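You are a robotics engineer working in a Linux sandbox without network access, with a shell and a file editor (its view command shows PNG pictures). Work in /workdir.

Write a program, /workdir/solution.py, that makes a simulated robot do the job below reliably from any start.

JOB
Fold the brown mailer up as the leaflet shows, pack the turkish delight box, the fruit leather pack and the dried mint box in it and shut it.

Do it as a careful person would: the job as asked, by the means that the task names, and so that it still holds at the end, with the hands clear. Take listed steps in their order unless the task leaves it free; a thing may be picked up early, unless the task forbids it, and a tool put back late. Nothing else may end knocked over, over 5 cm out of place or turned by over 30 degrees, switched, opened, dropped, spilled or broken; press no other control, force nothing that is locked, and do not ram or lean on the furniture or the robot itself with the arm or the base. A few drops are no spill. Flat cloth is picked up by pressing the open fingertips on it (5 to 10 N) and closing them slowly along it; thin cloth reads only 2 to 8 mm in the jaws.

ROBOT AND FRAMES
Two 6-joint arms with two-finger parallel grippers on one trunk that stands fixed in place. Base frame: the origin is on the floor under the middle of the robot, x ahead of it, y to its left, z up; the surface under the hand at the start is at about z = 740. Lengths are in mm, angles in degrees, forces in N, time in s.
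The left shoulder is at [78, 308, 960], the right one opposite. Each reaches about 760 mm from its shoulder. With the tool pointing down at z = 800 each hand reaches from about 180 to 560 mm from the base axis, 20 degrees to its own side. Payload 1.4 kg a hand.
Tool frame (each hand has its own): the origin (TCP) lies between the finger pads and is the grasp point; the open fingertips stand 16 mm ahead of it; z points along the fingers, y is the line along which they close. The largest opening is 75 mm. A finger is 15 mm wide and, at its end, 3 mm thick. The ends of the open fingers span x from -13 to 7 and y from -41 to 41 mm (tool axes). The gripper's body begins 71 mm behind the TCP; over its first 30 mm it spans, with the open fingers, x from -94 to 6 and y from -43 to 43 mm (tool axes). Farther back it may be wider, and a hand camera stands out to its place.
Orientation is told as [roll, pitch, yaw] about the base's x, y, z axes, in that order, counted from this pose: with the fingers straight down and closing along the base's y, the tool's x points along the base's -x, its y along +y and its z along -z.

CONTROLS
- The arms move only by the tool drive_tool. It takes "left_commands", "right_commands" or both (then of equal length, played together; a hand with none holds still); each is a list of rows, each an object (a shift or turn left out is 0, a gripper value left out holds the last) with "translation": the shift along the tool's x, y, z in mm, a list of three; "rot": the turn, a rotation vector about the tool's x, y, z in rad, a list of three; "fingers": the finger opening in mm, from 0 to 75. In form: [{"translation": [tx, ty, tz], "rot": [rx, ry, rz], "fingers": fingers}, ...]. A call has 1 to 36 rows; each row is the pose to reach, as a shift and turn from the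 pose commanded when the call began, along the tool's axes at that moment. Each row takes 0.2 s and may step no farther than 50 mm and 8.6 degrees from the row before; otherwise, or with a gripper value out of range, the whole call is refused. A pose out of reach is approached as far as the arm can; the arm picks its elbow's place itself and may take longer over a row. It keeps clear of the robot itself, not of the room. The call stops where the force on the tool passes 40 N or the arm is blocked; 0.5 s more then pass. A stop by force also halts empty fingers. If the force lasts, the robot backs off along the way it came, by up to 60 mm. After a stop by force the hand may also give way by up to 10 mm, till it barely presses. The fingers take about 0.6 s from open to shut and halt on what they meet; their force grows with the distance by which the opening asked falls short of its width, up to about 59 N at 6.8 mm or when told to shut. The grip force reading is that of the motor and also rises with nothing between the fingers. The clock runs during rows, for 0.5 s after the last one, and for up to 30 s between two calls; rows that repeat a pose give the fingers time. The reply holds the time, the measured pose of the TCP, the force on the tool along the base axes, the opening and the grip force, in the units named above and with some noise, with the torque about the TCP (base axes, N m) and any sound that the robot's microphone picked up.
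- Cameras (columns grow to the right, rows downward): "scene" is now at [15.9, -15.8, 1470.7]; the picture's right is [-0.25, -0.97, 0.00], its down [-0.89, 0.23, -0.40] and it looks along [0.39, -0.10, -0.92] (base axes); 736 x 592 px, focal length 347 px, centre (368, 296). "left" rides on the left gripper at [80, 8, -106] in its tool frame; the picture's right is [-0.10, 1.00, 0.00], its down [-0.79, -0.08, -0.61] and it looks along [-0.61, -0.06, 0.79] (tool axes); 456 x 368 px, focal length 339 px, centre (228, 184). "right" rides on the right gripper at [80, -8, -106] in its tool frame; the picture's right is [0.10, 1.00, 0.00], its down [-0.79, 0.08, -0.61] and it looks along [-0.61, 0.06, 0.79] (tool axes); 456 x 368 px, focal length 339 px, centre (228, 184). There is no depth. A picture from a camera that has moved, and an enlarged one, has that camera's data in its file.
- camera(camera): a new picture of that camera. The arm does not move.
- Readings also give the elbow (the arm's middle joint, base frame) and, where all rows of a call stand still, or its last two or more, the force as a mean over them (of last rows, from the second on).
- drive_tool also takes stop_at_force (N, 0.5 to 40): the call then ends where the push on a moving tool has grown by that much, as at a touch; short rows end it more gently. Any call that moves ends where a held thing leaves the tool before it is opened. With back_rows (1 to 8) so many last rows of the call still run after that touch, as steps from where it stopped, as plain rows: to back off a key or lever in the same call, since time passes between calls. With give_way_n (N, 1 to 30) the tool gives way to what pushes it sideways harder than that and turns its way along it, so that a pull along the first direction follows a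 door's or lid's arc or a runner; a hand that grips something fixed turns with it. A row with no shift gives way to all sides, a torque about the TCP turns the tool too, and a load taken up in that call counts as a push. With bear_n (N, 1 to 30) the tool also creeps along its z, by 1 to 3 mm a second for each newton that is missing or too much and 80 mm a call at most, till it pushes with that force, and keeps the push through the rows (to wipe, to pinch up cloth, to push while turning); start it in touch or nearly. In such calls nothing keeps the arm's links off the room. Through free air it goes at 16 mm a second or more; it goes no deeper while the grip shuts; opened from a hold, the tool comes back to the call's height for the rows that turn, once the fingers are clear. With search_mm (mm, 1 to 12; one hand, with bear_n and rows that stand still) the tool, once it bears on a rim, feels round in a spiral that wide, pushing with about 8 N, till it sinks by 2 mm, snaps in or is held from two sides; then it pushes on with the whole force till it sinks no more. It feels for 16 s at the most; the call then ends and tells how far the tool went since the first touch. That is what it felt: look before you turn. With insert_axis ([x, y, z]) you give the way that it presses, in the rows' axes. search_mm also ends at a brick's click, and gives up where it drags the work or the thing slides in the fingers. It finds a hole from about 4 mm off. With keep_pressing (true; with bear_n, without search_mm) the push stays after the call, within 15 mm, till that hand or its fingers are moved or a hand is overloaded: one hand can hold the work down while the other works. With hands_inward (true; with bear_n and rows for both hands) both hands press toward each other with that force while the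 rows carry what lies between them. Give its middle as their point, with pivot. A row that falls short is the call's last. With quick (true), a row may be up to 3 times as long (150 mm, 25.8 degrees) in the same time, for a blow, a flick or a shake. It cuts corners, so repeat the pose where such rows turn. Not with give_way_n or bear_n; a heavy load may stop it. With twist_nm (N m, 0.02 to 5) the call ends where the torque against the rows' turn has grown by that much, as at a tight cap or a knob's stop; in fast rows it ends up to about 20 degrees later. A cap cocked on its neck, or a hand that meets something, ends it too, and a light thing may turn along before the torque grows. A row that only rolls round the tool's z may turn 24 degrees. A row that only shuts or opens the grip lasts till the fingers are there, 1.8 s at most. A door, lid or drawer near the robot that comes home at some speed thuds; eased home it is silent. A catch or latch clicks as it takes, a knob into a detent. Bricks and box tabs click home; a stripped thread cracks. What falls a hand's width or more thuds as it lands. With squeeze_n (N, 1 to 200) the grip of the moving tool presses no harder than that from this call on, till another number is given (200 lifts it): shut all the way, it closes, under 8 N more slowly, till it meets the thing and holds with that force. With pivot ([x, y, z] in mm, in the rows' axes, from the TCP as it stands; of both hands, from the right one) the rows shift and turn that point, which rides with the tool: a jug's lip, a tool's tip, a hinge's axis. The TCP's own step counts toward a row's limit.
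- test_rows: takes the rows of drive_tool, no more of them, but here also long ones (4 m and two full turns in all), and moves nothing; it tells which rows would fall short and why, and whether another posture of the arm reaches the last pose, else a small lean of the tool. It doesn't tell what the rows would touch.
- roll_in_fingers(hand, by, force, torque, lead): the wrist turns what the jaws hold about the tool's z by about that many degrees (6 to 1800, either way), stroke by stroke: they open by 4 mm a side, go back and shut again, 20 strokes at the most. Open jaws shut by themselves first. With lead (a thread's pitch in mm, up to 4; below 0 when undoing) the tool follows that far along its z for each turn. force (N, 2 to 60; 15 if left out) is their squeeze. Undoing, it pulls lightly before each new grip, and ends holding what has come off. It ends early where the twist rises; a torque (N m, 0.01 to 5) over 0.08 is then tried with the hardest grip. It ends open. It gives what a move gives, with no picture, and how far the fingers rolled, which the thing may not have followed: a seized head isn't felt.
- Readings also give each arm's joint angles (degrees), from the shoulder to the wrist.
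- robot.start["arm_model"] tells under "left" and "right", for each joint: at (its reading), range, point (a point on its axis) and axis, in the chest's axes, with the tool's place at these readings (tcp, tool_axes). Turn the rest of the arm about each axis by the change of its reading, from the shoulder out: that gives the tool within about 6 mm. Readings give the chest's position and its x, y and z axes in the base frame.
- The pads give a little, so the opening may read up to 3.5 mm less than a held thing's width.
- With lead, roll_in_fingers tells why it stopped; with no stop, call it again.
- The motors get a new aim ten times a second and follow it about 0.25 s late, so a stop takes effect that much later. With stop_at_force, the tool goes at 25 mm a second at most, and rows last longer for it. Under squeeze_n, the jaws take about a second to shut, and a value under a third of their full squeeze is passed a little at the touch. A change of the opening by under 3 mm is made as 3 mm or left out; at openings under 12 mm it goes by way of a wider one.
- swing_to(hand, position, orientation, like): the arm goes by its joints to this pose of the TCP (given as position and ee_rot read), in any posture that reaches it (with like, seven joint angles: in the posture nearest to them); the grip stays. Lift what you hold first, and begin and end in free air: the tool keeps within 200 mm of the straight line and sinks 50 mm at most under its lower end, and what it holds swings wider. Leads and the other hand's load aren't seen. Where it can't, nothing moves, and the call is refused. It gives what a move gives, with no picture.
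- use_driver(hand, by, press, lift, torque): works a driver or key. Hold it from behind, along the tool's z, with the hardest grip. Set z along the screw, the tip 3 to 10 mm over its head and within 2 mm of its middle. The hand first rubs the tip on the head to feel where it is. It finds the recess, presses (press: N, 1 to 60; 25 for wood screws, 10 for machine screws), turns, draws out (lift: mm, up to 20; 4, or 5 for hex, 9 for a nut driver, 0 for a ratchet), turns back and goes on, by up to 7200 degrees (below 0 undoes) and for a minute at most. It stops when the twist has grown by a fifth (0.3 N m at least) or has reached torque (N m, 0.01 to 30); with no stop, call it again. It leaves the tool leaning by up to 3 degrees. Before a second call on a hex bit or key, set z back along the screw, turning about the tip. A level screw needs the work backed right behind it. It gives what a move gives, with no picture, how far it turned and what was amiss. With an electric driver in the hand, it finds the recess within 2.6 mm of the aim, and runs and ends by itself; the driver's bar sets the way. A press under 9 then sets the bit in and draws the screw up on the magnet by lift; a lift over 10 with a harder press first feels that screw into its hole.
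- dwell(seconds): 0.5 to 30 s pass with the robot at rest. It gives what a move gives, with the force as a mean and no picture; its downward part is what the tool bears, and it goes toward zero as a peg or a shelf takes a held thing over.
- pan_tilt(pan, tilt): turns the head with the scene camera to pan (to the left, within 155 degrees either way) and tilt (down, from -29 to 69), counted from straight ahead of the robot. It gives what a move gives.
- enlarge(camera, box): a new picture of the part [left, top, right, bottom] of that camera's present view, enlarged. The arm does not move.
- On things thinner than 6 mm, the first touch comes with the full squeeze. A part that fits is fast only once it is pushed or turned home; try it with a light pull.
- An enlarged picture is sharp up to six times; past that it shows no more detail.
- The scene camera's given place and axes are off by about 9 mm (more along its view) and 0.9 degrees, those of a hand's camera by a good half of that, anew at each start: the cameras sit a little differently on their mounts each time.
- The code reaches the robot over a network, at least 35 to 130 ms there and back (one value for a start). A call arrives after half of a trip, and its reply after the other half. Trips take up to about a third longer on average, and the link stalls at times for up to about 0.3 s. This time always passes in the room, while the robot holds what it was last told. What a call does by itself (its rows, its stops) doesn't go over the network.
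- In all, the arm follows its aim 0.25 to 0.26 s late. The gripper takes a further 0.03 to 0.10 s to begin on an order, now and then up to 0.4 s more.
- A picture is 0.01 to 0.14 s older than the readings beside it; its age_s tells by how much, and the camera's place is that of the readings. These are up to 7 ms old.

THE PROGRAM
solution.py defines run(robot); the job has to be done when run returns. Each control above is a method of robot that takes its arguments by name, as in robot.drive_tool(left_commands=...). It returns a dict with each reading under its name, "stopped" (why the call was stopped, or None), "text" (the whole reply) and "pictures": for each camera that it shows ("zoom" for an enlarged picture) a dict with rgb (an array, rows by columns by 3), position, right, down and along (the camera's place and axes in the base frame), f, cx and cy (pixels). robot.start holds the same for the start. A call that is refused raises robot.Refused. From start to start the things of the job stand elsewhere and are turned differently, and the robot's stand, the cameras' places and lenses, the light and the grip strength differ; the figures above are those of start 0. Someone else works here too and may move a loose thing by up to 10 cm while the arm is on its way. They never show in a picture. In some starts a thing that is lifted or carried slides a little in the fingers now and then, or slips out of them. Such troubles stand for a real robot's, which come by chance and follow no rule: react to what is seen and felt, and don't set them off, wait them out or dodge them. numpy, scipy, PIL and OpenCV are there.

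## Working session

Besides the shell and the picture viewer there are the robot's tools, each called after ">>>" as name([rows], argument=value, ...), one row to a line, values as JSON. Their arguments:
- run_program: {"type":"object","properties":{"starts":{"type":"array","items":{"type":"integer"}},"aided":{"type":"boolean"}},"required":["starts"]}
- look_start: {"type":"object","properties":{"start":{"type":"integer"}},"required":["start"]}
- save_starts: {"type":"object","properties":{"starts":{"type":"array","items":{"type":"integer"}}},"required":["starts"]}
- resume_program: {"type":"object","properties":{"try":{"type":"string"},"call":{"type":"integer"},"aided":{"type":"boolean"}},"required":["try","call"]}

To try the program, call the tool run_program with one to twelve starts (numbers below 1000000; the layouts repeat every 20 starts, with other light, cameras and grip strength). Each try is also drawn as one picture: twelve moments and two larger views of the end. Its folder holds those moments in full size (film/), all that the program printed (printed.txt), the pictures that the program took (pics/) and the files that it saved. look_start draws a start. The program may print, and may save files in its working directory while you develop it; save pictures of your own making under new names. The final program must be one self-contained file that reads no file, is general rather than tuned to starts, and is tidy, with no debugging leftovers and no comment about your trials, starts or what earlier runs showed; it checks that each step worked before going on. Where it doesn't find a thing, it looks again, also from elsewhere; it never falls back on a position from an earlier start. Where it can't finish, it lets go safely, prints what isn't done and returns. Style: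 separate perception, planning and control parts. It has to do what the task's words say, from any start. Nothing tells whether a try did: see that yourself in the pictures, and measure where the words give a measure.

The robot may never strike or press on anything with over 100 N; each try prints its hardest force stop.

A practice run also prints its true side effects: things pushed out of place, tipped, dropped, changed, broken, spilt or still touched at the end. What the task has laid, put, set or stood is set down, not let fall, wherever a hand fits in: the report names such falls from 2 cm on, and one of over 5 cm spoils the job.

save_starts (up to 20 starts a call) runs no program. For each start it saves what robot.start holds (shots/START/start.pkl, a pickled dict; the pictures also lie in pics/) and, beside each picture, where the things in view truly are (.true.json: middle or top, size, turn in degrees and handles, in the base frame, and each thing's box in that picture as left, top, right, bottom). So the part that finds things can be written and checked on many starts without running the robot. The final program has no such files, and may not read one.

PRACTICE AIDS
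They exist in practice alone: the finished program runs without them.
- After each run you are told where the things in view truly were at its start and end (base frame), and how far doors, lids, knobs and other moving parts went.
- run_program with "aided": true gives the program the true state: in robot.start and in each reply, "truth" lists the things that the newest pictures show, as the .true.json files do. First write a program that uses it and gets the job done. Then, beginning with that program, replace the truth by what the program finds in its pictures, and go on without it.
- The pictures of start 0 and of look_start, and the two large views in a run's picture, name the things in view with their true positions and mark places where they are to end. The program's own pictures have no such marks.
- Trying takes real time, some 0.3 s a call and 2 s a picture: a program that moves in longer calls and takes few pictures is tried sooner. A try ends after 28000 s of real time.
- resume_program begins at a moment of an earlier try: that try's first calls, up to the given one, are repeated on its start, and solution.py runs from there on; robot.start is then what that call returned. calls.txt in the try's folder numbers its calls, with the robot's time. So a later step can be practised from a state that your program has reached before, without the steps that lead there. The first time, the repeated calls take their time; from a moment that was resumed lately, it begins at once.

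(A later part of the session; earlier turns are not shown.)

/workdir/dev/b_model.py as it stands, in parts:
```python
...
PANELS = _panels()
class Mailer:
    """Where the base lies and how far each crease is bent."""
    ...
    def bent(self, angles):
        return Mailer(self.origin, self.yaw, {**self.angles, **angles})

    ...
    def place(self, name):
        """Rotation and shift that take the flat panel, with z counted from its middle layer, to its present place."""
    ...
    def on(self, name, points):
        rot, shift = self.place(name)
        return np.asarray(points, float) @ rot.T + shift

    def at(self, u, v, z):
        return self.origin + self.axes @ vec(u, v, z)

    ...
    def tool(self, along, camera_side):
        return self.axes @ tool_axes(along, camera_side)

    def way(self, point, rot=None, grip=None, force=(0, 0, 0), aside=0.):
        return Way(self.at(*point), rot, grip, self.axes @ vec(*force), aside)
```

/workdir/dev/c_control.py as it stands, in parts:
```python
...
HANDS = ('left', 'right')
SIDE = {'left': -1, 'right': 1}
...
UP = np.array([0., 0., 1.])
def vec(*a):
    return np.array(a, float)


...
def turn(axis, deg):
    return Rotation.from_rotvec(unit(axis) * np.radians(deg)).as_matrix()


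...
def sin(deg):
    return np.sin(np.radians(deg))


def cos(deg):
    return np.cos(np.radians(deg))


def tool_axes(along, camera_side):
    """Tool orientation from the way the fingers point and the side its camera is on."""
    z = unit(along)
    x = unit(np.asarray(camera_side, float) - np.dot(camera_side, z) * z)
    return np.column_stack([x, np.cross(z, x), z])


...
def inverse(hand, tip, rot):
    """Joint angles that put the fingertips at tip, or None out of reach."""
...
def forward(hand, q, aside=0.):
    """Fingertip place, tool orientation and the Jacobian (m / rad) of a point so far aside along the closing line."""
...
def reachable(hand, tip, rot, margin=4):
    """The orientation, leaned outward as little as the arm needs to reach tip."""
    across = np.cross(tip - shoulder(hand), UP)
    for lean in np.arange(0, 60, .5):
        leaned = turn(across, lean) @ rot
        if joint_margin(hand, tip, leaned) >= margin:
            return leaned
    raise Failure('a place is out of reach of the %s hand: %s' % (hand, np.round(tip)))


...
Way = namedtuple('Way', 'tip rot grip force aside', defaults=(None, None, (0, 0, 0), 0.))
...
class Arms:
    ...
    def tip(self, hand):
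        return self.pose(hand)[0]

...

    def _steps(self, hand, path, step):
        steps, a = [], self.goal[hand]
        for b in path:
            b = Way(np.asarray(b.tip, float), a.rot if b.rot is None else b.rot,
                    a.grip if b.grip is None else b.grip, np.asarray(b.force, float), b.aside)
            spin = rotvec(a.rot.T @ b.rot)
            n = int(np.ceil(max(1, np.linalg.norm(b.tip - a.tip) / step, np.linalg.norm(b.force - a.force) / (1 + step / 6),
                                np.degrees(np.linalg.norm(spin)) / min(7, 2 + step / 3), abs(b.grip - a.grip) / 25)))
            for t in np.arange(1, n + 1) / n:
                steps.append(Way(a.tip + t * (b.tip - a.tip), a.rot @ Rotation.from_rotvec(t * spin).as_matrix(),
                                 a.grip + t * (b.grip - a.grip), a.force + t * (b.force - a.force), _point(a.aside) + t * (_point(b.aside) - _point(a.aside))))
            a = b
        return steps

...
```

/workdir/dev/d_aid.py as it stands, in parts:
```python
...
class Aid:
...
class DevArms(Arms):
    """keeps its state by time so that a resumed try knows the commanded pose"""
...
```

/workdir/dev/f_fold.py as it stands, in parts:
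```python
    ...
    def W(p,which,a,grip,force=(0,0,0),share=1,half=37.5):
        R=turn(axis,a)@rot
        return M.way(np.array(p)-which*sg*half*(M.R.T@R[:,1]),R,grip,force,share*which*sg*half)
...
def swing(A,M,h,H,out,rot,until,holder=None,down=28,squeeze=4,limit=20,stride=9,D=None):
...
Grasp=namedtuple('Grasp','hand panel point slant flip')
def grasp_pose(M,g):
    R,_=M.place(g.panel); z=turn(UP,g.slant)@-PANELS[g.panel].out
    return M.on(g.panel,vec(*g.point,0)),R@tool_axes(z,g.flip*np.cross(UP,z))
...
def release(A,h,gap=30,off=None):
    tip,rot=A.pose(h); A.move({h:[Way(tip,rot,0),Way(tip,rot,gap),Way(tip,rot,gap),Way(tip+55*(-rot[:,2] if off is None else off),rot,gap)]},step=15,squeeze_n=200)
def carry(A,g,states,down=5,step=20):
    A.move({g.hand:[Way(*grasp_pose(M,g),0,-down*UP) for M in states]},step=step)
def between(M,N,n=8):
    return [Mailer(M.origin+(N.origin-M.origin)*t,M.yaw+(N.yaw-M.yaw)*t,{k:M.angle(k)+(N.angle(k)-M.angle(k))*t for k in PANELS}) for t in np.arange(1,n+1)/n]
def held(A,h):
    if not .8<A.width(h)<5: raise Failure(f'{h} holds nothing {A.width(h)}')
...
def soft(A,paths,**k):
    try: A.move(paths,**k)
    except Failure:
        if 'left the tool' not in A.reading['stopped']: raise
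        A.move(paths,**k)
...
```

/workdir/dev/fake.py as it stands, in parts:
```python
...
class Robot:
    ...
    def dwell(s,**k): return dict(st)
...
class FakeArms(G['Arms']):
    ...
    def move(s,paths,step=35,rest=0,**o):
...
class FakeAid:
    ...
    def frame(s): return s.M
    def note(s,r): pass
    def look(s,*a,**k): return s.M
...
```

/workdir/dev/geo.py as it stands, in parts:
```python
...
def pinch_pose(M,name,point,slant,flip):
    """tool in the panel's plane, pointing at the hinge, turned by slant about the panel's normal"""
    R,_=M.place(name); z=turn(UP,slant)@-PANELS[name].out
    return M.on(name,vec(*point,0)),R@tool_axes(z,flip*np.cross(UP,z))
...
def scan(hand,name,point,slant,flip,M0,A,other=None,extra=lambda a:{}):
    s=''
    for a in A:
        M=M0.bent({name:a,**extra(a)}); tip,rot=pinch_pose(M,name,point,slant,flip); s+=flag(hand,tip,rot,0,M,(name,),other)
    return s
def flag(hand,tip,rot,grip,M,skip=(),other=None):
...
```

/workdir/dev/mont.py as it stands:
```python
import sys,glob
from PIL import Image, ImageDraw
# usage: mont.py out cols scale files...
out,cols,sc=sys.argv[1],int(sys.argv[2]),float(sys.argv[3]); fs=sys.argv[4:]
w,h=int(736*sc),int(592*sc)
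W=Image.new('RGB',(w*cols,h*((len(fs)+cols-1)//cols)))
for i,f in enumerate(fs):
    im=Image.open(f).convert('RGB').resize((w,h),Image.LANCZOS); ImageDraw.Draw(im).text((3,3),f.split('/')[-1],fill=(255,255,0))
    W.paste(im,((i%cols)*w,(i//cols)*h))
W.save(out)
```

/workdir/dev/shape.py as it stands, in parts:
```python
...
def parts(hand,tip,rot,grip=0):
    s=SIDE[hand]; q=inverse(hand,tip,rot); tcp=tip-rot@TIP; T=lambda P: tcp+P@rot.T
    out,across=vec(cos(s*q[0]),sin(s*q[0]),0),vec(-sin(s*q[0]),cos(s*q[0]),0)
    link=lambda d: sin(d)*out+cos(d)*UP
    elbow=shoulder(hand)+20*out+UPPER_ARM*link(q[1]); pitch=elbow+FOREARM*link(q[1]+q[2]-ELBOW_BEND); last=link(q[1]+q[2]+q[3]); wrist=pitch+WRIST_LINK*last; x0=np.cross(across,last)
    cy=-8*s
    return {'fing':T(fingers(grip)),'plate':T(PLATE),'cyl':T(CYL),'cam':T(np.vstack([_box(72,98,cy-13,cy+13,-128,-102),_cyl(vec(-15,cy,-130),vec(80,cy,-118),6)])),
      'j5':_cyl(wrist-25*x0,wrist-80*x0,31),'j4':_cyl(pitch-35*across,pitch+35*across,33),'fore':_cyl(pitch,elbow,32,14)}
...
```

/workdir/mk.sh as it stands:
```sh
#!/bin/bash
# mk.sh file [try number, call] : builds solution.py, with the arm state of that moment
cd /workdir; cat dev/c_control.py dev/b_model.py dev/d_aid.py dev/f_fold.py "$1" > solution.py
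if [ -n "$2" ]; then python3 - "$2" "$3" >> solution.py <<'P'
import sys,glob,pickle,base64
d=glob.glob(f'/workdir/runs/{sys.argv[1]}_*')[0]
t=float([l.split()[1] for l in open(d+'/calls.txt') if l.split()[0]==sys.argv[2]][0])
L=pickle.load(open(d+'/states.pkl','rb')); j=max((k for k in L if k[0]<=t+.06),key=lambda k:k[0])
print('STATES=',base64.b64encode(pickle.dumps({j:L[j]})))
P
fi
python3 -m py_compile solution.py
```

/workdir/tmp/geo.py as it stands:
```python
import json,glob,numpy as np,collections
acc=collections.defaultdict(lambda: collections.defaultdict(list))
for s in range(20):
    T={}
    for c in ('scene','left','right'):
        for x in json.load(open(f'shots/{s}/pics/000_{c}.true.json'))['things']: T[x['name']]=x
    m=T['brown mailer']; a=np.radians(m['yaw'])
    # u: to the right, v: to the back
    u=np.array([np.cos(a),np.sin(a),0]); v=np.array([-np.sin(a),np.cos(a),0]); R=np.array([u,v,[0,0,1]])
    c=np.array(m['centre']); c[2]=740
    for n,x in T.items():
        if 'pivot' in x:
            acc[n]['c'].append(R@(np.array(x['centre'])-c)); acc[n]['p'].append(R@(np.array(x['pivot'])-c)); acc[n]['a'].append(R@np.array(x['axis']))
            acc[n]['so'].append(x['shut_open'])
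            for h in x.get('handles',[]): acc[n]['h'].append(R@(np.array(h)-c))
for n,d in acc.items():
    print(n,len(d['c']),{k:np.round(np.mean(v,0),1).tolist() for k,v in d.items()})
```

View /workdir/runs/064_start7/film.png

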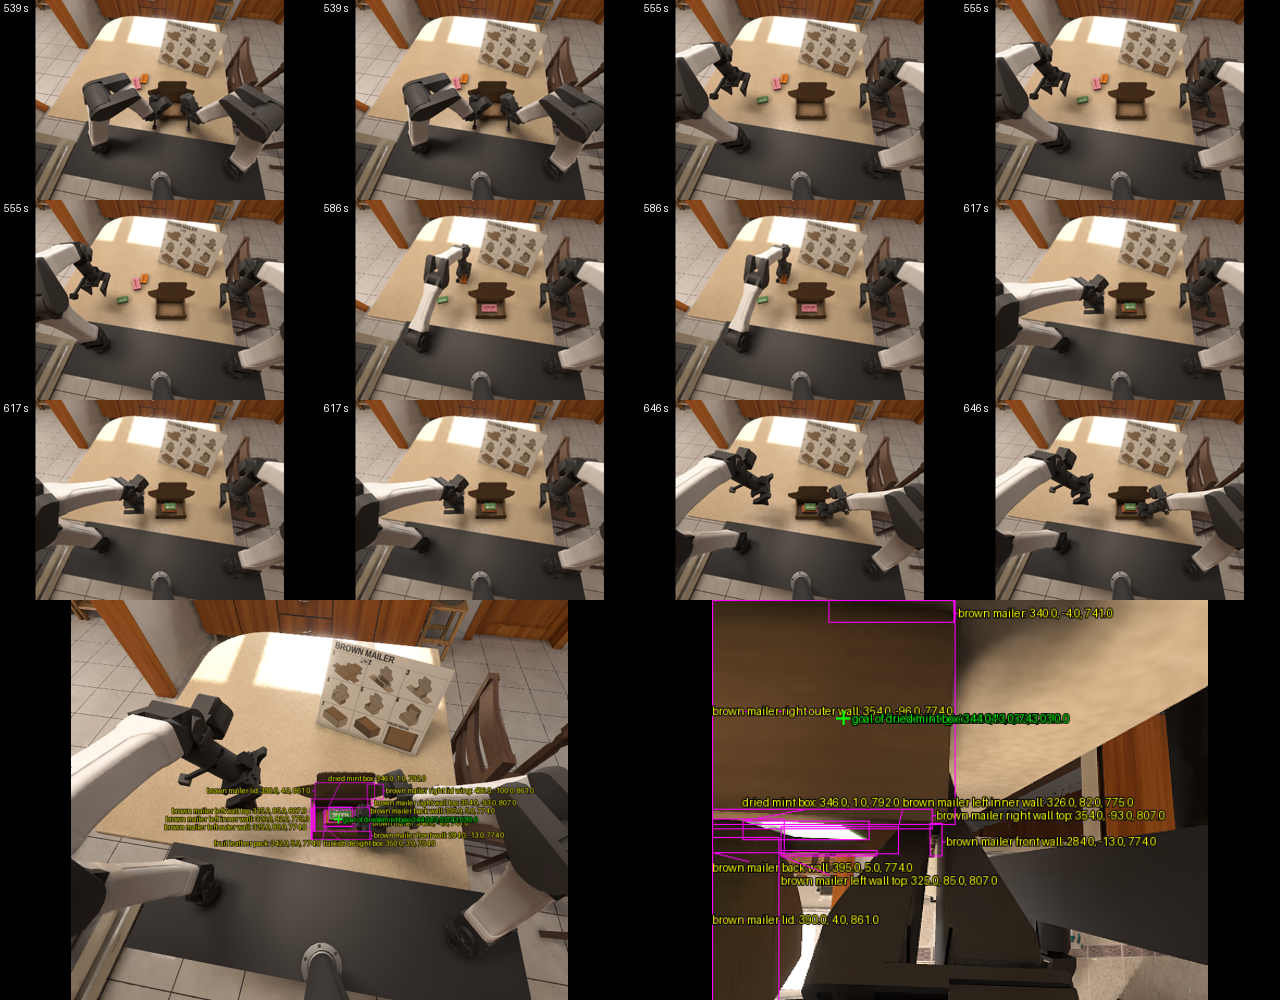

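```bash
cd /workdir && ls tmp | head -50; ls runs/002*/pics runs/003*/pics | head -40; cat shots/7/pics/000_scene.true.json | python3 -c "
import json,sys
d=json.load(sys.stdin)
for t in d['things']: print(t)
print([k for k in d])"
```

```text
a.png
b.png
geo.py
m0.png
m1.png
m2.png
m3.png
m4.png
t.py
t1.py
t2.py
t3.py
t4.py
runs/002_start2/pics:
000_left.json
000_left.png
000_right.json
000_right.png
000_scene.json
000_scene.png
002_scene.json
002_scene.png
003_zoom.json
003_zoom.png
004_zoom.json
004_zoom.png
005_zoom.json
005_zoom.png
006_zoom.json
006_zoom.png
007_zoom.json
007_zoom.png
008_zoom.json
008_zoom.png
009_zoom.json
009_zoom.png
010_zoom.json
010_zoom.png
011_zoom.json
011_zoom.png

runs/003_start7/pics:
000_left.json
000_left.png
000_right.json
000_right.png
000_scene.json
000_scene.png
003_zoom.json
003_zoom.png
006_zoom.json
006_zoom.png
008_zoom.json
{'name': 'brown mailer', 'centre': [322.0, -32.0, 741.0], 'size': [186.0, 113.0, 3.0], 'yaw': -76.0, 'tilt': 0, 'foot_top_z': [740.0, 743.0], 'box': [366, 312, 456, 367]}
{'name': 'turkish delight box', 'centre': [512.0, 265.0, 751.0], 'size': [100.0, 52.0, 22.0], 'yaw': 23.0, 'tilt': 0, 'foot_top_z': [740.0, 762.0], 'box': [286, 229, 314, 269]}
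{'name': 'brown mailer inside', 'top': [326.0, -31.0, 743.0], 'size': [142.0, 86.0], 'yaw': -76.0}
{'name': 'fruit leather pack', 'centre': [563.0, 176.0, 749.0], 'size': [85.0, 48.0, 18.0], 'yaw': 8.0, 'tilt': 0, 'foot_top_z': [740.0, 758.0], 'box': [328, 222, 349, 253]}
{'name': 'dried mint box', 'centre': [366.0, 329.0, 749.0], 'size': [70.0, 45.0, 18.0], 'yaw': 113.0, 'tilt': 0, 'foot_top_z': [740.0, 758.0], 'box': [241, 283, 275, 309]}
{'name': 'brown mailer right outer wall', 'centre': [352.0, -155.0, 741.0], 'moves': 'turns', 'axis': [-0.97, -0.24, 0.0], 'pivot': [345.0, -123.0, 741.0], 'now': -0.0, 'shut_open': [90.0, 0.0], 'box': [447, 310, 486, 360]}
{'name': 'brown mailer front wall', 'centre': [236.0, -53.0, 741.0], 'moves': 'turns', 'axis': [-0.24, 0.97, 0.0], 'pivot': [268.0, -46.0, 741.0], 'now': 0.0, 'shut_open': [90.0, 0.0], 'box': [371, 359, 461, 396]}
{'name': 'brown mailer back wall', 'centre': [409.0, -11.0, 741.0], 'moves': 'turns', 'axis': [0.24, -0.97, 0.0], 'pivot': [377.0, -19.0, 741.0], 'now': -0.0, 'shut_open': [90.0, 0.0], 'box': [365, 287, 445, 318]}
{'name': 'brown mailer right front ear', 'centre': [265.0, -165.0, 741.0], 'handles': [[273.0, -183.0, 741.0]], 'moves': 'turns', 'axis': [-0.97, -0.24, 0.0], 'pivot': [257.0, -141.0, 741.0], 'now': -0.0, 'shut_open': [90.0, 0.0], 'box': [455, 359, 484, 389]}
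{'name': 'brown mailer right back ear', 'centre': [435.0, -123.0, 741.0], 'handles': [[436.0, -143.0, 741.0]], 'moves': 'turns', 'axis': [-0.97, -0.24, 0.0], 'pivot': [431.0, -98.0, 741.0], 'now': 0.0, 'shut_open': [90.0, 0.0], 'box': [440, 288, 465, 311]}
{'name': 'brown mailer right wall top', 'centre': [361.0, -189.0, 741.0], 'moves': 'turns', 'axis': [-0.97, -0.24, 0.0], 'pivot': [360.0, -186.0, 741.0], 'now': 0.0, 'shut_open': [90.0, 0.0], 'box': [477, 321, 489, 356]}
{'name': 'brown mailer right inner wall', 'centre': [369.0, -224.0, 741.0], 'handles': [[375.0, -247.0, 741.0]], 'moves': 'turns', 'axis': [-0.97, -0.24, 0.0], 'pivot': [362.0, -193.0, 741.0], 'now': 0.0, 'shut_open': [90.0, 0.0], 'box': [480, 310, 516, 356]}
{'name': 'brown mailer left outer wall', 'centre': [293.0, 90.0, 741.0], 'moves': 'turns', 'axis': [0.97, 0.24, 0.0], 'pivot': [300.0, 58.0, 741.0], 'now': -0.0, 'shut_open': [90.0, 0.0], 'box': [337, 317, 370, 369]}
{'name': 'brown mailer left inner wall', 'centre': [276.0, 159.0, 741.0], 'handles': [[270.0, 183.0, 741.0]], 'moves': 'turns', 'axis': [0.97, 0.24, 0.0], 'pivot': [283.0, 128.0, 741.0], 'now': 0.0, 'shut_open': [90.0, 0.0], 'box': [305, 321, 337, 369]}
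{'name': 'brown mailer left front ear', 'centre': [210.0, 59.0, 741.0], 'handles': [[209.0, 79.0, 741.0]], 'moves': 'turns', 'axis': [0.97, 0.24, 0.0], 'pivot': [214.0, 34.0, 741.0], 'now': -0.0, 'shut_open': [90.0, 0.0], 'box': [348, 367, 374, 394]}
{'name': 'brown mailer left back ear', 'centre': [380.0, 100.0, 741.0], 'handles': [[372.0, 118.0, 741.0]], 'moves': 'turns', 'axis': [0.97, 0.24, 0.0], 'pivot': [388.0, 76.0, 741.0], 'now': 0.0, 'shut_open': [90.0, 0.0], 'box': [344, 293, 367, 318]}
['time_s', 'things']
```

```bash
cd /workdir && python3 dev/mont.py tmp/a.png 3 0.7 $(ls runs/002*/pics/*zoom.png | head -9)
```

```text
(no output)
```

View /workdir/tmp/a.png

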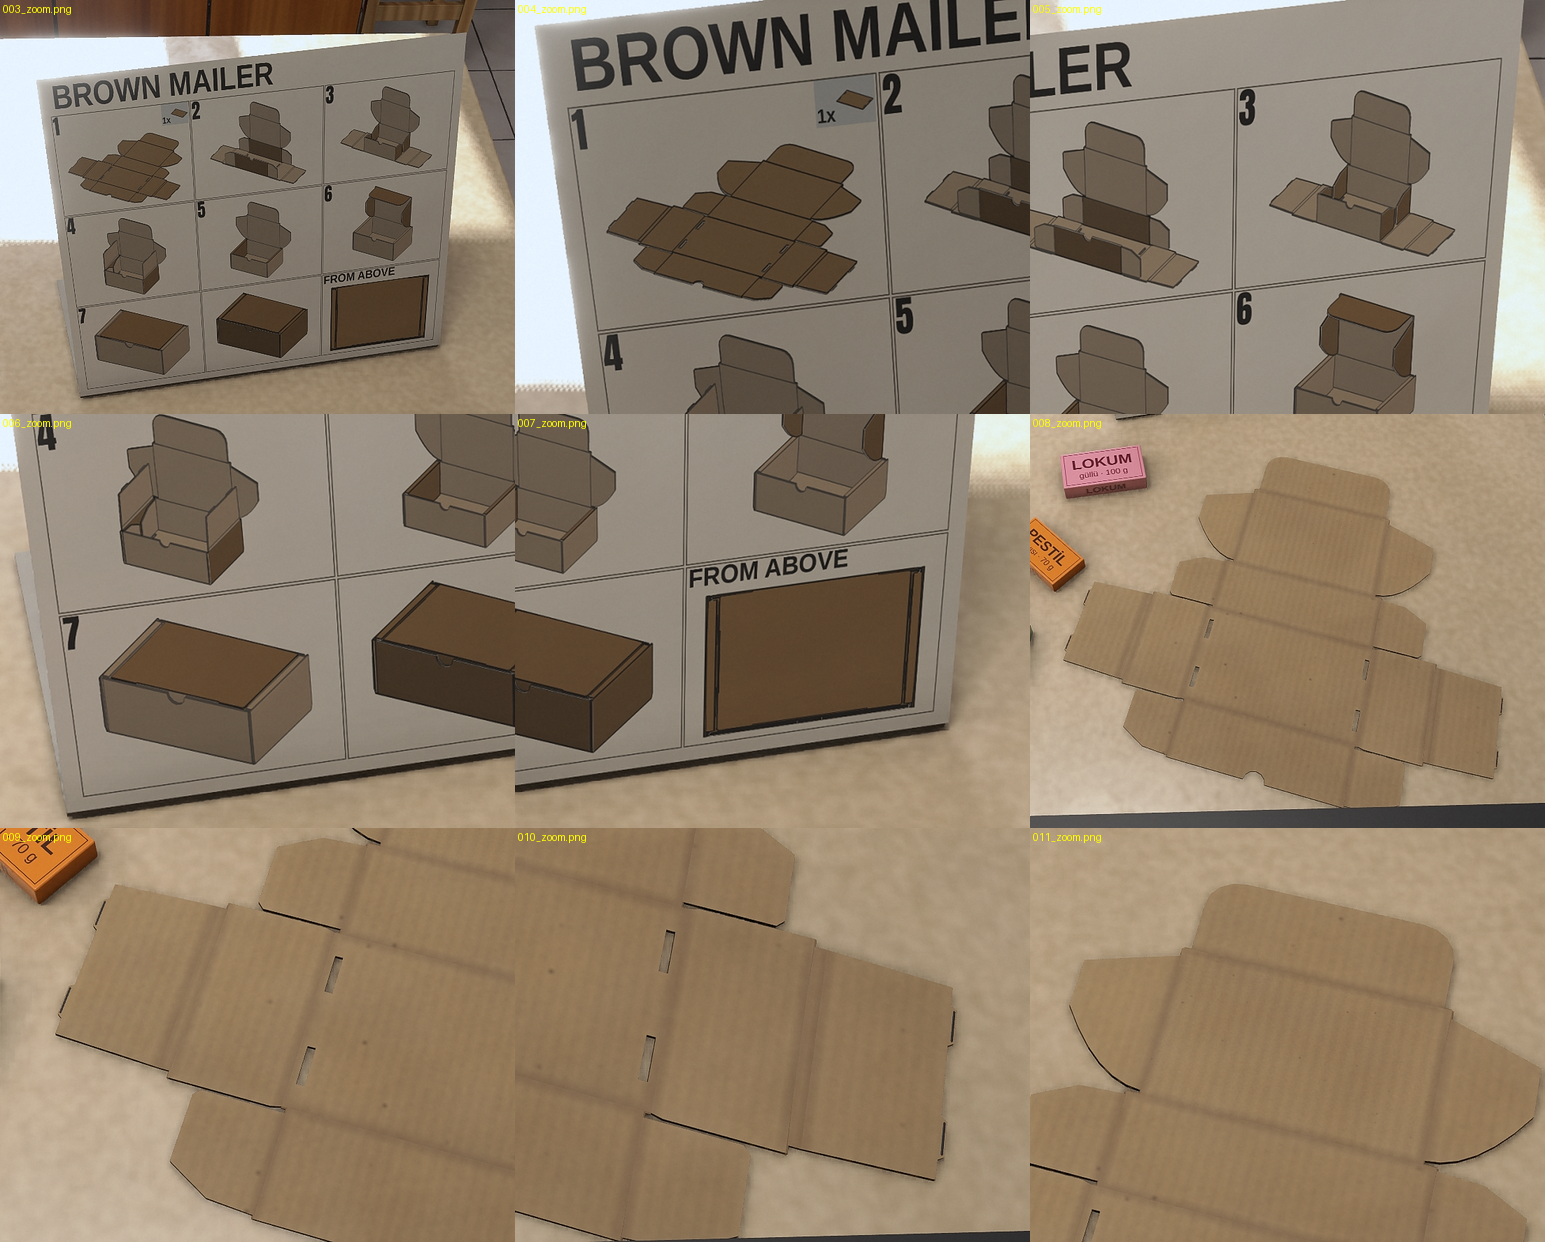

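```bash
cd /workdir && cat > tmp/t.py <<'E'
exec(open('/workdir/dev/geo.py').read())
box={'front wall':90,'back wall':90,'lid':0}
for h in HANDS:
    for k in ('front ear','back ear','outer wall','wall top','inner wall'): box[h+' '+k]=90
A=range(0,171,10)
print('angles',list(A))
for (x,y,yaw) in ((340,-4,-81),(380,0,-90),(380,-50,-90),(380,0,-75),(380,0,-60),(420,0,-90),(380,-50,-75)):
    M=Mailer((x,y,740),yaw,box)
    print(x,y,yaw)
    for slant in (50,65,80,90,100):
        print('   ',slant,*[scan('left','tuck flap',(-55,272),-slant,flip,M,A) for flip in (1,-1)])
E
python3 tmp/t.py
```

```text
angles [0, 10, 20, 30, 40, 50, 60, 70, 80, 90, 100, 110, 120, 130, 140, 150, 160, 170]
340 -4 -81
    50 RRR66444444444RRRR RRRRRRRRRRRRRRRRRR
    65 RRRRRR44444RRRRRRR RRRRRRRRRRRRRRRRRR
    80 RRRRRRRRRRRRRRRRRR RRRRRRRRRRRRRRRRRR
    90 RRRRRRRRRRRRRRRRRR RRRRRRRRRRRRRRRRRR
    100 RRRRRRRRRRRRRRRRRR RRRRRRRRRRRRRRRRRR
380 0 -90
    50 RRR66664444444RRRR RRRRRRRRRRRRRRRRRR
    65 RRRRRR44444RRRRRRR RRRRRRRRRRRRRRRRRR
    80 RRRRRRRRRRRRRRRRRR RRRRRRRRRRRRRRRRRR
    90 RRRRRRRRRRRRRRRRRR RRRRRRRRRRRRRRRRRR
    100 RRRRRRRRRRRRRRRRRR RRRRRRRRRRRRRRRRRR
380 -50 -90
    50 RRRRRR44444RRRRRRR RRRRRRRRRRRRRRRRRR
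    65 RRRRRRRRRRRRRRRRRR RRRRRRRRRRRRRRRRRR
    80 RRRRRRRRRRRRRRRRRR RRRRRRRRRRRRRRRRRR
    90 RRRRRRRRRRRRRRRRRR RRRRRRRRRRRRRRRRRR
    100 RRRRRRRRRRRRRRRRRR RRRRRRRRRRRRRRRRRR
380 0 -75
    50 RRRRR4444444RRRRRR RRRRRRRRRRRRRRRRRR
    65 RRRRRRRRRRRRRRRRRR RRRRRRRRRRRRRRRRRR
    80 RRRRRRRRRRRRRRRRRR RRRRRRRRRRRRRRRRRR
    90 RRRRRRRRRRRRRRRRRR RRRRRRRRRRRRRRRRRR
    100 RRRRRRRRRRRRRRRRRR RRRRRRRRRRRRRRRRRR
380 0 -60
    50 RRRRRRRRRRRRRRRRRR RRRRRRRRRRRRRRRRRR
    65 RRRRRRRRRRRRRRRRRR RRRRRRRRRRRRRRRRRR
    80 RRRRRRRRRRRRRRRRRR RRRRRRRRRRRRRRRRRR
    90 RRRRRRRRRRRRRRRRRR RRRRRRRRRRRRRRRRRR
    100 RRRRRRRRRRRRRRRRRR RRRRRRRRRRRRRRRRRR
420 0 -90
    50 RRRR666444444RRRRR RRRRRRRRRRRRRRRRRR
    65 RRRRRRRRRRRRRRRRRR RRRRRRRRRRRRRRRRRR
    80 RRRRRRRRRRRRRRRRRR RRRRRRRRRRRRRRRRRR
    90 RRRRRRRRRRRRRRRRRR RRRRRRRRRRRRRRRRRR
    100 RRRRRRRRRRRRRRRRRR RRRRRRRRRRRRRRRRRR
380 -50 -75
    50 RRRRRRRRRRRRRRRRRR RRRRRRRRRRRRRRRRRR
    65 RRRRRRRRRRRRRRRRRR RRRRRRRRRRRRRRRRRR
    80 RRRRRRRRRRRRRRRRRR RRRRRRRRRRRRRRRRRR
    90 RRRRRRRRRRRRRRRRRR RRRRRRRRRRRRRRRRRR
    100 RRRRRRRRRRRRRRRRRR RRRRRRRRRRRRRRRRRR
```

```bash
cd /workdir && sed -i 's/(-55,272),-slant/(-55,272),slant/' tmp/t.py && python3 tmp/t.py
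```

```text
angles [0, 10, 20, 30, 40, 50, 60, 70, 80, 90, 100, 110, 120, 130, 140, 150, 160, 170]
340 -4 -81
    50 66666###4444444444 ########4444444444
    65 66666###4444444444 ########4444444444
    80 666666c44444444444 #######44444444444
    90 666666444444444444 #####4444444444666
    100 4666664444cccccccc 444444444446666666
380 0 -90
    50 ########4444444444 ########4444444444
    65 #########444444444 ########4444444444
    80 66666cccc444444444 ########4444444444
    90 6666666ccccccccccc #######44444446666
    100 44444444455555cccc 444444444566666666
380 -50 -90
    50 6666#####444444444 #########444444444
    65 6666#####444444444 ########4444444444
    80 666666cccc44444444 ########4444444444
    90 6666666ccccccccccc #######44444466666
    100 6666666645cccccccc 4444444444#6666666
380 0 -75
    50 666666##4444444444 ########4444444444
    65 666666##4444444444 ########4444444444
    80 666666c44444444444 #######44444444444
    90 666666444444444444 #####4444444444666
    100 6666664444cccccccc 444444444444666666
380 0 -60
    50 6666666#4444444444 #########444444444
    65 666666644444444444 ########4444444444
    80 666666444444444444 #######44444444444
    90 666664444444444444 ####44444444444466
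    100 666644444444cccccc 444444444444446666
420 0 -90
    50 #########444444444 #########444444444
    65 #########444444444 #########444444444
    80 6666#ccccc44444444 #########444444444
    90 6666666ccccccccccc ########4444466666
    100 44444444445555cccc 444444444466666666
380 -50 -75
    50 666666##4444444444 #########444444444
    65 666666##4444444444 ########4444444444
    80 666666644444444444 #######44444444446
    90 666666644444444444 ######444444444666
    100 666666444ccccccccc 444444444444666666
```

```bash
cd /workdir && cat > tmp/t.py <<'E'
exec(open('/workdir/dev/geo.py').read())
box={'front wall':90,'back wall':90,'lid':0}
for h in HANDS:
    for k in ('front ear','back ear','outer wall','wall top','inner wall'): box[h+' '+k]=90
A=range(0,171,10)
print('angles',list(A))
for (x,y,yaw) in ((340,-4,-81),(380,0,-90),(420,0,-90)):
    M=Mailer((x,y,740),yaw,box)
    anc=parts('right',*pinch_pose(M,'front wall',(48,-100),40,-1))
    for lid in (-30,-45,-60):
      print(x,y,yaw,lid)
      for slant in (20,35,50,65):
        print('   ',slant,*[scan('left','tuck flap',(-30,272),slant,flip,M,A,anc,lambda a:{'lid':lid*min(1,a/110)}) for flip in (1,-1)])
E
python3 tmp/t.py
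```

```text
angles [0, 10, 20, 30, 40, 50, 60, 70, 80, 90, 100, 110, 120, 130, 140, 150, 160, 170]
340 -4 -81 -30
    20 666666666##a444444 #########aaa444444
    35 66666666###4444444 ###########p444444
    50 6666666####4444444 ###########4444444
    65 6666666##cc4444444 ###########4444444
340 -4 -81 -45
    20 66666666666#a44444 ##########aaa44444
    35 666666666####44444 #############44444
    50 66666666####444444 #############44444
    65 66666666#ccc444444 ############444444
340 -4 -81 -60
    20 666666666666aa4444 ###########aaaa444
    35 66666666666###4444 ##############4444
    50 6666666666###c4444 ##############4444
    65 6666666666cccc4444 #############44444
380 0 -90 -30
    20 666666#####a444444 #########aaa444444
    35 ############444444 ############444444
    50 ############444444 ############444444
    65 6666#####ccc444444 ###########4444444
380 0 -90 -45
    20 666666######a44444 ##########aaa44444
    35 #############44444 #############44444
    50 #############44444 #############44444
    65 6666#####ccccc4444 #############44444
380 0 -90 -60
    20 666666######aaa444 ###########aaaa444
    35 ###############444 ###############444
    50 #############cc444 ##############4444
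    65 66666####cccccc444 ##############4444
420 0 -90 -30
    20 6666#######a444444 R########aaa444444
    35 ############444444 ############444444
    50 ############444444 ############444444
    65 666######cccc44444 ############444444
420 0 -90 -45
    20 666#########a44444 R#########aaaa4444
    35 ##############4444 #############44444
    50 #############c4444 #############44444
    65 666######cccccc444 #############44444
420 0 -90 -60
    20 6###########aaa444 R##########aaaa444
    35 ###############444 ###############444
    50 #############cc444 ###############444
    65 666######ccccccc44 ###############444
```

```bash
cd /workdir && python3 - <<'E'
s=open('dev/c_control.py').read()
s=s.replace('''    def _steps(self, hand, path, step):''','''    def swing(self, hand, *ways):
        """A path through these ways along which the joints turn evenly."""
        path, a = [], self.goal[hand]
        for b in ways:
            q0, q1 = (inverse(hand, w.tip, reachable(hand, w.tip, w.rot)) for w in (a, b))
            n = int(np.abs(q1 - q0).max() / 10) + 1
            path += [Way(*forward(hand, q0 + t * (q1 - q0))[:2], b.grip) for t in np.arange(1, n) / n] + [b]
            a = b
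        return path

    def _steps(self, hand, path, step):''')
open('dev/c_control.py','w').write(s)
E
cat >> dev/f_fold.py <<'E'
def crease_flap(A,D,M,h='left',lid=-60,to=143):
    s=SIDE[h]; g=Grasp(h,'tuck flap',(s*30,270),-s*38,s); tip,rot=grasp_pose(M,g); out=M.place(g.panel)[0]@PANELS[g.panel].out
    A.move({h:A.swing(h,Way(tip+55*out-20*rot[:,2],rot,50))},squeeze_n=200); miss=A.goal[h].tip-A.tip(h)
    A.move({h:[Way(tip+miss,rot,50),Way(tip+miss,rot,0)]},step=15,rest=2); held(A,h); D.look('pinched',hands=[h],P=(0,60,120),half=150)
    S=lambda a: M.bent({'tuck flap':a,'lid':lid*min(1,a/110)}); W=lambda a: Way(*grasp_pose(S(a),g),0,-(2+6*min(1,a/110))*UP)
    for seg in ((15,30,45),(60,75,90),(105,120,135,to)):
        A.move({h:[W(a) for a in seg]},step=20); D.look(seg[-1],hands=[h],P=(0,60,120),half=150)
    A.robot.dwell(seconds=5); D.look('held',hands=[h],P=(0,60,120),half=150)
    N=M.bent({'tuck flap':82,'lid':-5}); carry(A,g,between(S(to),N,6),2); D.look('back',hands=[h],P=(0,60,120),half=150); release(A,h,30)
E
cat > dev/x.py <<'E'
def run(robot):
    A=DevArms(robot); D=Aid(robot,A); D.note(robot.camera(camera='scene')); M=D.frame().bent({'back wall':90,'lid':3})
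    crease_flap(A,D,M); D.look('free',hands=[],P=(0,20,120),half=150)
E
./mk.sh dev/x.py 064 377 && python3 dev/fake.py 340 -4 -81 "{'front wall':89,'back wall':90,'lid':3}"
```

```text
Traceback (most recent call last):
  File "/workdir/dev/fake.py", line 56, in <module>
    G['run'](Robot()); print('dry run done')
    ~~~~~~~~^^^^^^^^^
  File "solution.py", line 659, in run
    crease_flap(A,D,M); D.look('free',hands=[],P=(0,20,120),half=150)
    ~~~~~~~~~~~^^^^^^^
  File "solution.py", line 654, in crease_flap
    A.move({h:[W(a) for a in seg]},step=20); D.look(seg[-1],hands=[h],P=(0,60,120),half=150)
    ~~~~~~^^^^^^^^^^^^^^^^^^^^^^^^^^^^^^^^^
  File "/workdir/dev/fake.py", line 28, in move
    aims={h:s._aims(h,s._steps(h,p,step)) for h,p in paths.items()}; n=max(len(a) for a in aims.values()); worst=(1e9,); pl=(1e9,); tb=(1e9,)
            ~~~~~~~^^^^^^^^^^^^^^^^^^^^^^
  File "solution.py", line 195, in _aims
    q = inverse(hand, way.tip, reachable(hand, way.tip, way.rot))
                               ~~~~~~~~~^^^^^^^^^^^^^^^^^^^^^^^^
  File "solution.py", line 118, in reachable
    raise Failure('a place is out of reach of the %s hand: %s' % (hand, np.round(tip)))
Failure: a place is out of reach of the left hand: [449.  44. 869.]
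```

```bash
cd /workdir && python3 - <<'E'
s=open('dev/c_control.py').read()
s=s.replace("""leaned outward as little""","""leaned outward or inward as little""").replace("for lean in np.arange(0, 60, .5):","for lean in sorted(np.arange(-30, 60, .5), key=abs):")
open('dev/c_control.py','w').write(s)
E
./mk.sh dev/x.py 064 377 && python3 dev/fake.py 340 -4 -81 "{'front wall':89,'back wall':90,'lid':3}"
```

```text
move 5 crease_flap:654 PLATE 15 ('left', 'j4', 6)/8 left leans 6
move 6 carry:443 PLATE 14 ('left', 'j4', 3)/7 left leans 5
dry run done
```

>>> resume_program(try="064_start7", call=377, aided=true)

```text
start 7: the program ran to its end; ended at 667 s after 16 calls; force stops 0; side effects: parcel front is still touched; picture: runs/065_start7/film.png
truly, at the start (base frame, mm): brown mailer middle [322.0, -32.0, 741.0], turned -76.0 degrees; turkish delight box middle [512.0, 265.0, 751.0], turned 23.0 degrees; brown mailer inside top [326.0, -31.0, 743.0], turned -76.0 degrees; fruit leather pack middle [563.0, 176.0, 749.0], turned 8.0 degrees; dried mint box middle [366.0, 329.0, 749.0], turned 113.0 degrees; brown mailer right outer wall middle [352.0, -155.0, 741.0], turned to -0.0 degrees (shut 90.0, open 0.0); brown mailer front wall middle [236.0, -53.0, 741.0], turned to 0.0 degrees (shut 90.0, open 0.0); brown mailer back wall middle [409.0, -11.0, 741.0], turned to -0.0 degrees (shut 90.0, open 0.0); brown mailer right front ear middle [265.0, -165.0, 741.0], turned to -0.0 degrees (shut 90.0, open 0.0); brown mailer right back ear middle [435.0, -123.0, 741.0], turned to 0.0 degrees (shut 90.0, open 0.0); brown mailer right wall top middle [361.0, -189.0, 741.0], turned to 0.0 degrees (shut 90.0, open 0.0); brown mailer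 right inner wall middle [369.0, -224.0, 741.0], turned to 0.0 degrees (shut 90.0, open 0.0); brown mailer left outer wall middle [293.0, 90.0, 741.0], turned to -0.0 degrees (shut 90.0, open 0.0); brown mailer left inner wall middle [276.0, 159.0, 741.0], turned to 0.0 degrees (shut 90.0, open 0.0); brown mailer left front ear middle [210.0, 59.0, 741.0], turned to -0.0 degrees (shut 90.0, open 0.0); brown mailer left back ear middle [380.0, 100.0, 741.0], turned to 0.0 degrees (shut 90.0, open 0.0)
truly, at the end (base frame, mm): brown mailer middle [339.0, -4.0, 741.0], turned -81.0 degrees; turkish delight box middle [349.0, 3.0, 754.0], turned -81.0 degrees; brown mailer inside top [343.0, -3.0, 743.0], turned -81.0 degrees; fruit leather pack middle [342.0, 5.0, 774.0], turned -81.0 degrees; dried mint box middle [346.0, 2.0, 792.0], turned 100.0 degrees; brown mailer right wall top middle [354.0, -93.0, 807.0], turned to 84.0 degrees (shut 90.0, open 0.0); brown mailer front wall middle [284.0, -13.0, 774.0], turned to 91.0 degrees (shut 90.0, open 0.0); brown mailer right inner wall middle [353.0, -89.0, 775.0], turned to 95.4 degrees (shut 90.0, open 0.0); brown mailer right outer wall middle [354.0, -96.0, 774.0], turned to 89.6 degrees (shut 90.0, open 0.0); brown mailer tuck flap middle [404.0, 7.0, 923.0], turned to 82.3 degrees (shut 90.0, open 0.0); brown mailer left lid wing middle [394.0, 113.0, 859.0], turned to 1.1 degrees (shut 90.0, open 0.0); brown mailer back wall middle [394.0, 6.0, 774.0], turned to 91.0 degrees (shut 90.0, open 0.0); brown mailer left wall top middle [324.0, 85.0, 807.0], turned to 88.6 degrees (shut 90.0, open 0.0); brown mailer lid middle [411.0, 8.0, 858.0], turned to -20.2 degrees (shut 90.0, open 0.0); brown mailer right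 lid wing middle [428.0, -96.0, 859.0], turned to 1.0 degrees (shut 90.0, open 0.0); brown mailer left inner wall middle [325.0, 82.0, 775.0], turned to 90.8 degrees (shut 90.0, open 0.0)
truly, parts that move: brown mailer right outer wall turns from 90 (shut) to 0 (open) degrees: -0 at the start, -0 to 89.6 on the way, 89.6 at the end; brown mailer front wall turns from 90 (shut) to 0 (open) degrees: 0 at the start, 0 to 91 on the way, 91 at the end; brown mailer back wall turns from 90 (shut) to 0 (open) degrees: -0 at the start, -0 to 91.2 on the way, 91 at the end; brown mailer right front ear turns from 90 (shut) to 0 (open) degrees: -0 at the start, -0 to -0 on the way, -0 at the end; brown mailer right back ear turns from 90 (shut) to 0 (open) degrees: 0 at the start, 0 to 0 on the way, 0 at the end; brown mailer right wall top turns from 90 (shut) to 0 (open) degrees: 0 at the start, 0 to 84.1 on the way, 84 at the end; brown mailer right inner wall turns from 90 (shut) to 0 (open) degrees: 0 at the start, 0 to 95.4 on the way, 95.4 at the end; brown mailer left outer wall turns from 90 (shut) to 0 (open) degrees: -0 at the start, -0 to 89.6 on the way, 89.6 at the end
state 645.9 646.0 0.4
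[pinched] B=91 F=91 liw=91 llw=1 lwt=89 lid=3 riw=95 rlw=1 row=90 rwt=84 tuck=-1 | [340.0, -4.0, 741.0] -81.0 0 | l:[-30.7  48.2 212.9] e[ 0.7 -1.5 -4.5] w2.2 F[-1.  -0.6  2.3]
[45] B=86 F=91 liw=91 llw=1 lwt=89 lid=-12 riw=95 rlw=1 row=90 rwt=84 tuck=34 | [340.0, -4.0, 741.0] -81.0 0 | l:[-31.9  81.4 206.7] e[-1.9 -7.5  4.1] w2.2 F[ 3.2  3.2 -8.4]
[90] B=88 F=91 liw=91 llw=1 low=90 lwt=89 lid=-46 riw=95 row=90 rwt=84 tuck=90 | [340.0, -4.0, 741.0] -81.0 0 | l:[-29.4 117.2 165.9] e[ 0.6  2.4 -1.7] w2.2 F[-1.7 -3.4 -4.7]
[143] B=90 F=91 liw=91 llw=1 low=90 lwt=89 lid=-62 riw=95 row=90 rwt=84 tuck=140 | [340.0, -4.0, 741.0] -81.0 0 | l:[-29.1 116.1 123.1] e[ 0.9  2.  -3.2] w2.2 F[-2.4 -3.7 -5.1]
[held] B=90 F=91 liw=91 llw=1 low=90 lwt=89 lid=-63 riw=95 row=90 rwt=84 tuck=140 | [339.0, -4.0, 741.0] -81.0 0 | l:[-29.  117.1 123.1] e[ 0.9  2.  -3.2] w2.2 F[-2.4 -3.7 -5.1]
[back] B=91 F=91 liw=91 llw=1 lwt=89 lid=-6 riw=95 rlw=1 row=90 rwt=84 tuck=82 | [339.0, -4.0, 741.0] -81.0 0 | l:[-29.6  28.4 185.8] e[ 0.2 -1.4  0.9] w2.2 F[ 2.5  3.1 -2.1]
[free] B=91 F=91 liw=91 llw=1 lwt=89 lid=-20 riw=95 rlw=1 row=90 rwt=84 tuck=82 | [339.0, -4.0, 741.0] -81.0 0 |
```

```bash
cd /workdir && cat >> dev/f_fold.py <<'E'
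def wing_way(M,h,du,dv,grip,v=180,el=35,force=(0,0,0)):
    """front finger du outside the wing's crease and dv behind the lid"""
    s=SIDE[h]; R,_=M.place('lid')
    return Way(M.on('lid',vec(s*(81.7+du),v,-dv-grip/2)),R@tool_axes((-s*cos(el),-sin(el),0),(0,1,0)),grip,R@vec(*force))
def fold_wings(A,D,M,hands):
    def go(*P,**k): A.move({h:[wing_way(M,h,*p) for p in P] for h in hands},**k)
    A.move({h:A.swing(h,wing_way(M,h,110,10,64,250)) for h in hands}); go((80,24,64,200),(28,24,64))
    for p in ((28,-8),(20,-28),(-10,-32),(-28,-28)): go((*p,64),step=12); D.look(p,hands=hands,P=(0,20,120),half=170)
    soft(A,{h:[wing_way(M,h,-28,-2,0)] for h in hands},step=8,rest=3,squeeze_n=200); A.robot.dwell(seconds=4); D.look('flat',hands=hands,P=(0,20,120),half=170)
def leave_wing(A,M,h):
    A.move({h:[wing_way(M,h,-28,-12,20),wing_way(M,h,-15,-36,64),wing_way(M,h,40,-40,64,200),wing_way(M,h,110,-40,64,240)]},step=15)
E
cat > dev/x.py <<'E'
def run(robot):
    A=DevArms(robot); D=Aid(robot,A); D.note(robot.camera(camera='scene')); M=D.frame().bent({'back wall':90,'lid':-20})
    A.move({'left':[M.way((-200,-60,230))]})
    fold_wings(A,D,M,['left']); leave_wing(A,M,'left'); D.look('free',hands=[],P=(0,20,120),half=150)
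E
tail -1 runs/065*/calls.txt; ./mk.sh dev/x.py 065 $(tail -1 runs/065*/calls.txt | cut -d' ' -f1) && python3 dev/fake.py 340 -4 -81 "{'front wall':89,'back wall':90,'lid':3}"
```

```text
393 666.9 s enlarge
move 1 run:670 left leans 10
move 2 fold_wings:663 left leans 3Traceback (most recent call last):
  File "/workdir/dev/fake.py", line 56, in <module>
    G['run'](Robot()); print('dry run done')
    ~~~~~~~~^^^^^^^^^
  File "solution.py", line 671, in run
    fold_wings(A,D,M,['left']); leave_wing(A,M,'left'); D.look('free',hands=[],P=(0,20,120),half=150)
    ~~~~~~~~~~^^^^^^^^^^^^^^^^
  File "solution.py", line 664, in fold_wings
    for p in ((28,-8),(20,-28),(-10,-32),(-28,-28)): go((*p,64),step=12); D.look(p,hands=hands,P=(0,20,120),half=170)
                                                     ~~^^^^^^^^^^^^^^^^^
  File "solution.py", line 662, in go
    def go(*P,**k): A.move({h:[wing_way(M,h,*p) for p in P] for h in hands},**k)
                    ~~~~~~^^^^^^^^^^^^^^^^^^^^^^^^^^^^^^^^^^^^^^^^^^^^^^^^^^^^^^
  File "/workdir/dev/fake.py", line 28, in move
    aims={h:s._aims(h,s._steps(h,p,step)) for h,p in paths.items()}; n=max(len(a) for a in aims.values()); worst=(1e9,); pl=(1e9,); tb=(1e9,)
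            ~~~~~~~^^^^^^^^^^^^^^^^^^^^^^
  File "solution.py", line 195, in _aims
    q = inverse(hand, way.tip, reachable(hand, way.tip, way.rot))
                               ~~~~~~~~~^^^^^^^^^^^^^^^^^^^^^^^^
  File "solution.py", line 118, in reachable
    raise Failure('a place is out of reach of the %s hand: %s' % (hand, np.round(tip)))
Failure: a place is out of reach of the left hand: [404.  89. 861.]
```

```bash
cd /workdir && cat > tmp/t.py <<'E'
exec(open('/workdir/dev/geo.py').read())
box={'front wall':90,'back wall':90,'lid':0,'tuck flap':82}
for h in HANDS:
    for k in ('front ear','back ear','outer wall','wall top','inner wall'): box[h+' '+k]=90
def ww(M,h,du,dv,grip,el,cam,yaw=0,v=180):
    s=SIDE[h]; R,_=M.place('lid')
    return M.on('lid',vec(s*(81.7+du),v,-dv-grip/2)),R@turn((0,1,0),-s*yaw*-1)@tool_axes((-s*cos(el),-sin(el),0),(0,cam,0)),grip
P=[(28,24,64,0),(28,-8,64,20),(20,-28,64,60),(-10,-32,64,110),(-28,-28,64,140),(-28,-2,3,175)]
for (x,y,yaw) in ((340,-4,-81),(380,0,-90),(420,0,-90)):
  for lid in (-20,0,15):
    M=Mailer((x,y,740),yaw,{**box,'lid':lid}); print(x,y,yaw,lid)
    for h in HANDS:
      for cam in (1,-1):
        print('   ',h[0],cam,*[f'{el}:'+''.join(flag(h,*ww(M,h,*p[:3],el,cam),M.bent({h+' lid wing':p[3]}),(h+' lid wing','lid')) for p in P) for el in (5,15,25,35,45,55)])
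E
python3 tmp/t.py
```

```text
340 -4 -81 -20
    l 1 5:666666 15:666666 25:##6666 35:###666 45:###666 55:###666
    l -1 5:###### 15:###### 25:####cc 35:####cc 45:###ccc 55:###ccc
    r 1 5:444555 15:4##### 25:4##### 35:4##### 45:4##### 55:4####c
    r -1 5:444555 15:44#### 25:44##cc 35:44##cc 45:R4#ccc 55:R44ccc
340 -4 -81 0
    l 1 5:666666 15:666666 25:##6666 35:###666 45:###666 55:##6666
    l -1 5:###### 15:###### 25:####cc 35:####cc 45:###ccc 55:###ccc
    r 1 5:44#555 15:###### 25:###### 35:###### 45:###### 55:#####c
    r -1 5:666555 15:###### 25:####cc 35:####cc 45:###ccc 55:###ccc
340 -4 -81 15
    l 1 5:666666 15:666666 25:##6666 35:###666 45:###666 55:##6666
    l -1 5:###### 15:###### 25:####cc 35:####cc 45:###ccc 55:###ccc
    r 1 5:4#5555 15:###### 25:###### 35:###### 45:###### 55:#####c
    r -1 5:666555 15:###### 25:####cc 35:####cc 45:###ccc 55:###ccc
380 0 -90 -20
    l 1 5:555666 15:###666 25:###### 35:###### 45:###### 55:4####c
    l -1 5:555### 15:###### 25:####cc 35:####cc 45:4##ccc 55:R4#ccc
    r 1 5:555666 15:###666 25:###### 35:###### 45:###### 55:4####c
    r -1 5:555### 15:###### 25:####cc 35:####cc 45:4##ccc 55:R4#ccc
380 0 -90 0
    l 1 5:555666 15:####66 25:###### 35:###### 45:###### 55:#####c
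    l -1 5:555### 15:###### 25:####cc 35:####cc 45:###ccc 55:###ccc
    r 1 5:555666 15:####66 25:###### 35:###### 45:###### 55:#####c
    r -1 5:555### 15:###### 25:####cc 35:####cc 45:###ccc 55:###ccc
380 0 -90 15
    l 1 5:555666 15:####66 25:###### 35:###### 45:###### 55:#####c
    l -1 5:555### 15:###### 25:####cc 35:####cc 45:###ccc 55:###ccc
    r 1 5:555666 15:####66 25:###### 35:###### 45:###### 55:#####c
    r -1 5:555### 15:###### 25:####cc 35:####cc 45:###ccc 55:###ccc
420 0 -90 -20
    l 1 5:555666 15:####66 25:###### 35:4##### 45:R4#### 55:R44##c
    l -1 5:5555## 15:3##### 25:R###cc 35:R4##cc 45:RR4434 55:RRRRRR
    r 1 5:555666 15:####66 25:###### 35:4##### 45:R4#### 55:R44##c
    r -1 5:5555## 15:3##### 25:R###cc 35:R4##cc 45:RR4434 55:RRRRRR
420 0 -90 0
    l 1 5:555666 15:####66 25:###### 35:###### 45:###### 55:#####c
    l -1 5:555### 15:###### 25:####cc 35:####cc 45:###ccc 55:###ccc
    r 1 5:555666 15:####66 25:###### 35:###### 45:###### 55:#####c
    r -1 5:555### 15:###### 25:####cc 35:####cc 45:###ccc 55:###ccc
420 0 -90 15
    l 1 5:555666 15:####66 25:###### 35:###### 45:###### 55:#####c
    l -1 5:555### 15:###### 25:####cc 35:####cc 45:###ccc 55:###ccc
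    r 1 5:555666 15:####66 25:###### 35:###### 45:###### 55:#####c
    r -1 5:555### 15:###### 25:####cc 35:####cc 45:###ccc 55:###ccc
```

```bash
cd /workdir && cat >> dev/f_fold.py <<'E'
def fold_wings(A,D,M,hands):
    def go(*P,**k): A.move({h:[wing_way(M,h,*p) for p in P] for h in hands},**k)
    A.move({h:A.swing(h,wing_way(M,h,110,10,64,250)) for h in hands}); go((80,24,64,200),(36,24,64))
    for p in ((36,-5),(30,-25),(12,-38),(-12,-38),(-30,-28)): go((*p,64),step=12); D.look(p,hands=hands,P=(0,20,120),half=170)
    soft(A,{h:[wing_way(M,h,-30,-2,0)] for h in hands},step=8,rest=3,squeeze_n=200); A.robot.dwell(seconds=4); D.look('flat',hands=hands,P=(0,20,120),half=170)
E
cat > dev/x.py <<'E'
def run(robot):
    A=DevArms(robot); D=Aid(robot,A); D.note(robot.camera(camera='scene')); M=D.frame().bent({'back wall':90,'lid':-20,'front wall':90})
    an=Grasp('right','front wall',(48,-100),40,-1); G=Mailer(vec(380,0,740),-90,M.angles)
    A.move({'left':A.swing('left',Way(G.at(-220,-40,230),G.tool((.5,0,-1),(-1,0,0))))})
    carry(A,an,between(M,G,4),1); carry(A,an,[G],8); M=D.look('moved').bent({'back wall':90,'lid':-20})
    fold_wings(A,D,M,['left']); leave_wing(A,M,'left'); D.look('free',hands=[],P=(0,20,120),half=150)
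E
./mk.sh dev/x.py 065 393 && python3 dev/fake.py 380 0 -90 "{'front wall':89,'back wall':90,'lid':3}"
```

```text
move 4 fold_wings:670 left leans 16
move 5 go:669 left leans 10
move 12 leave_wing:667 left leans 8
dry run done
```

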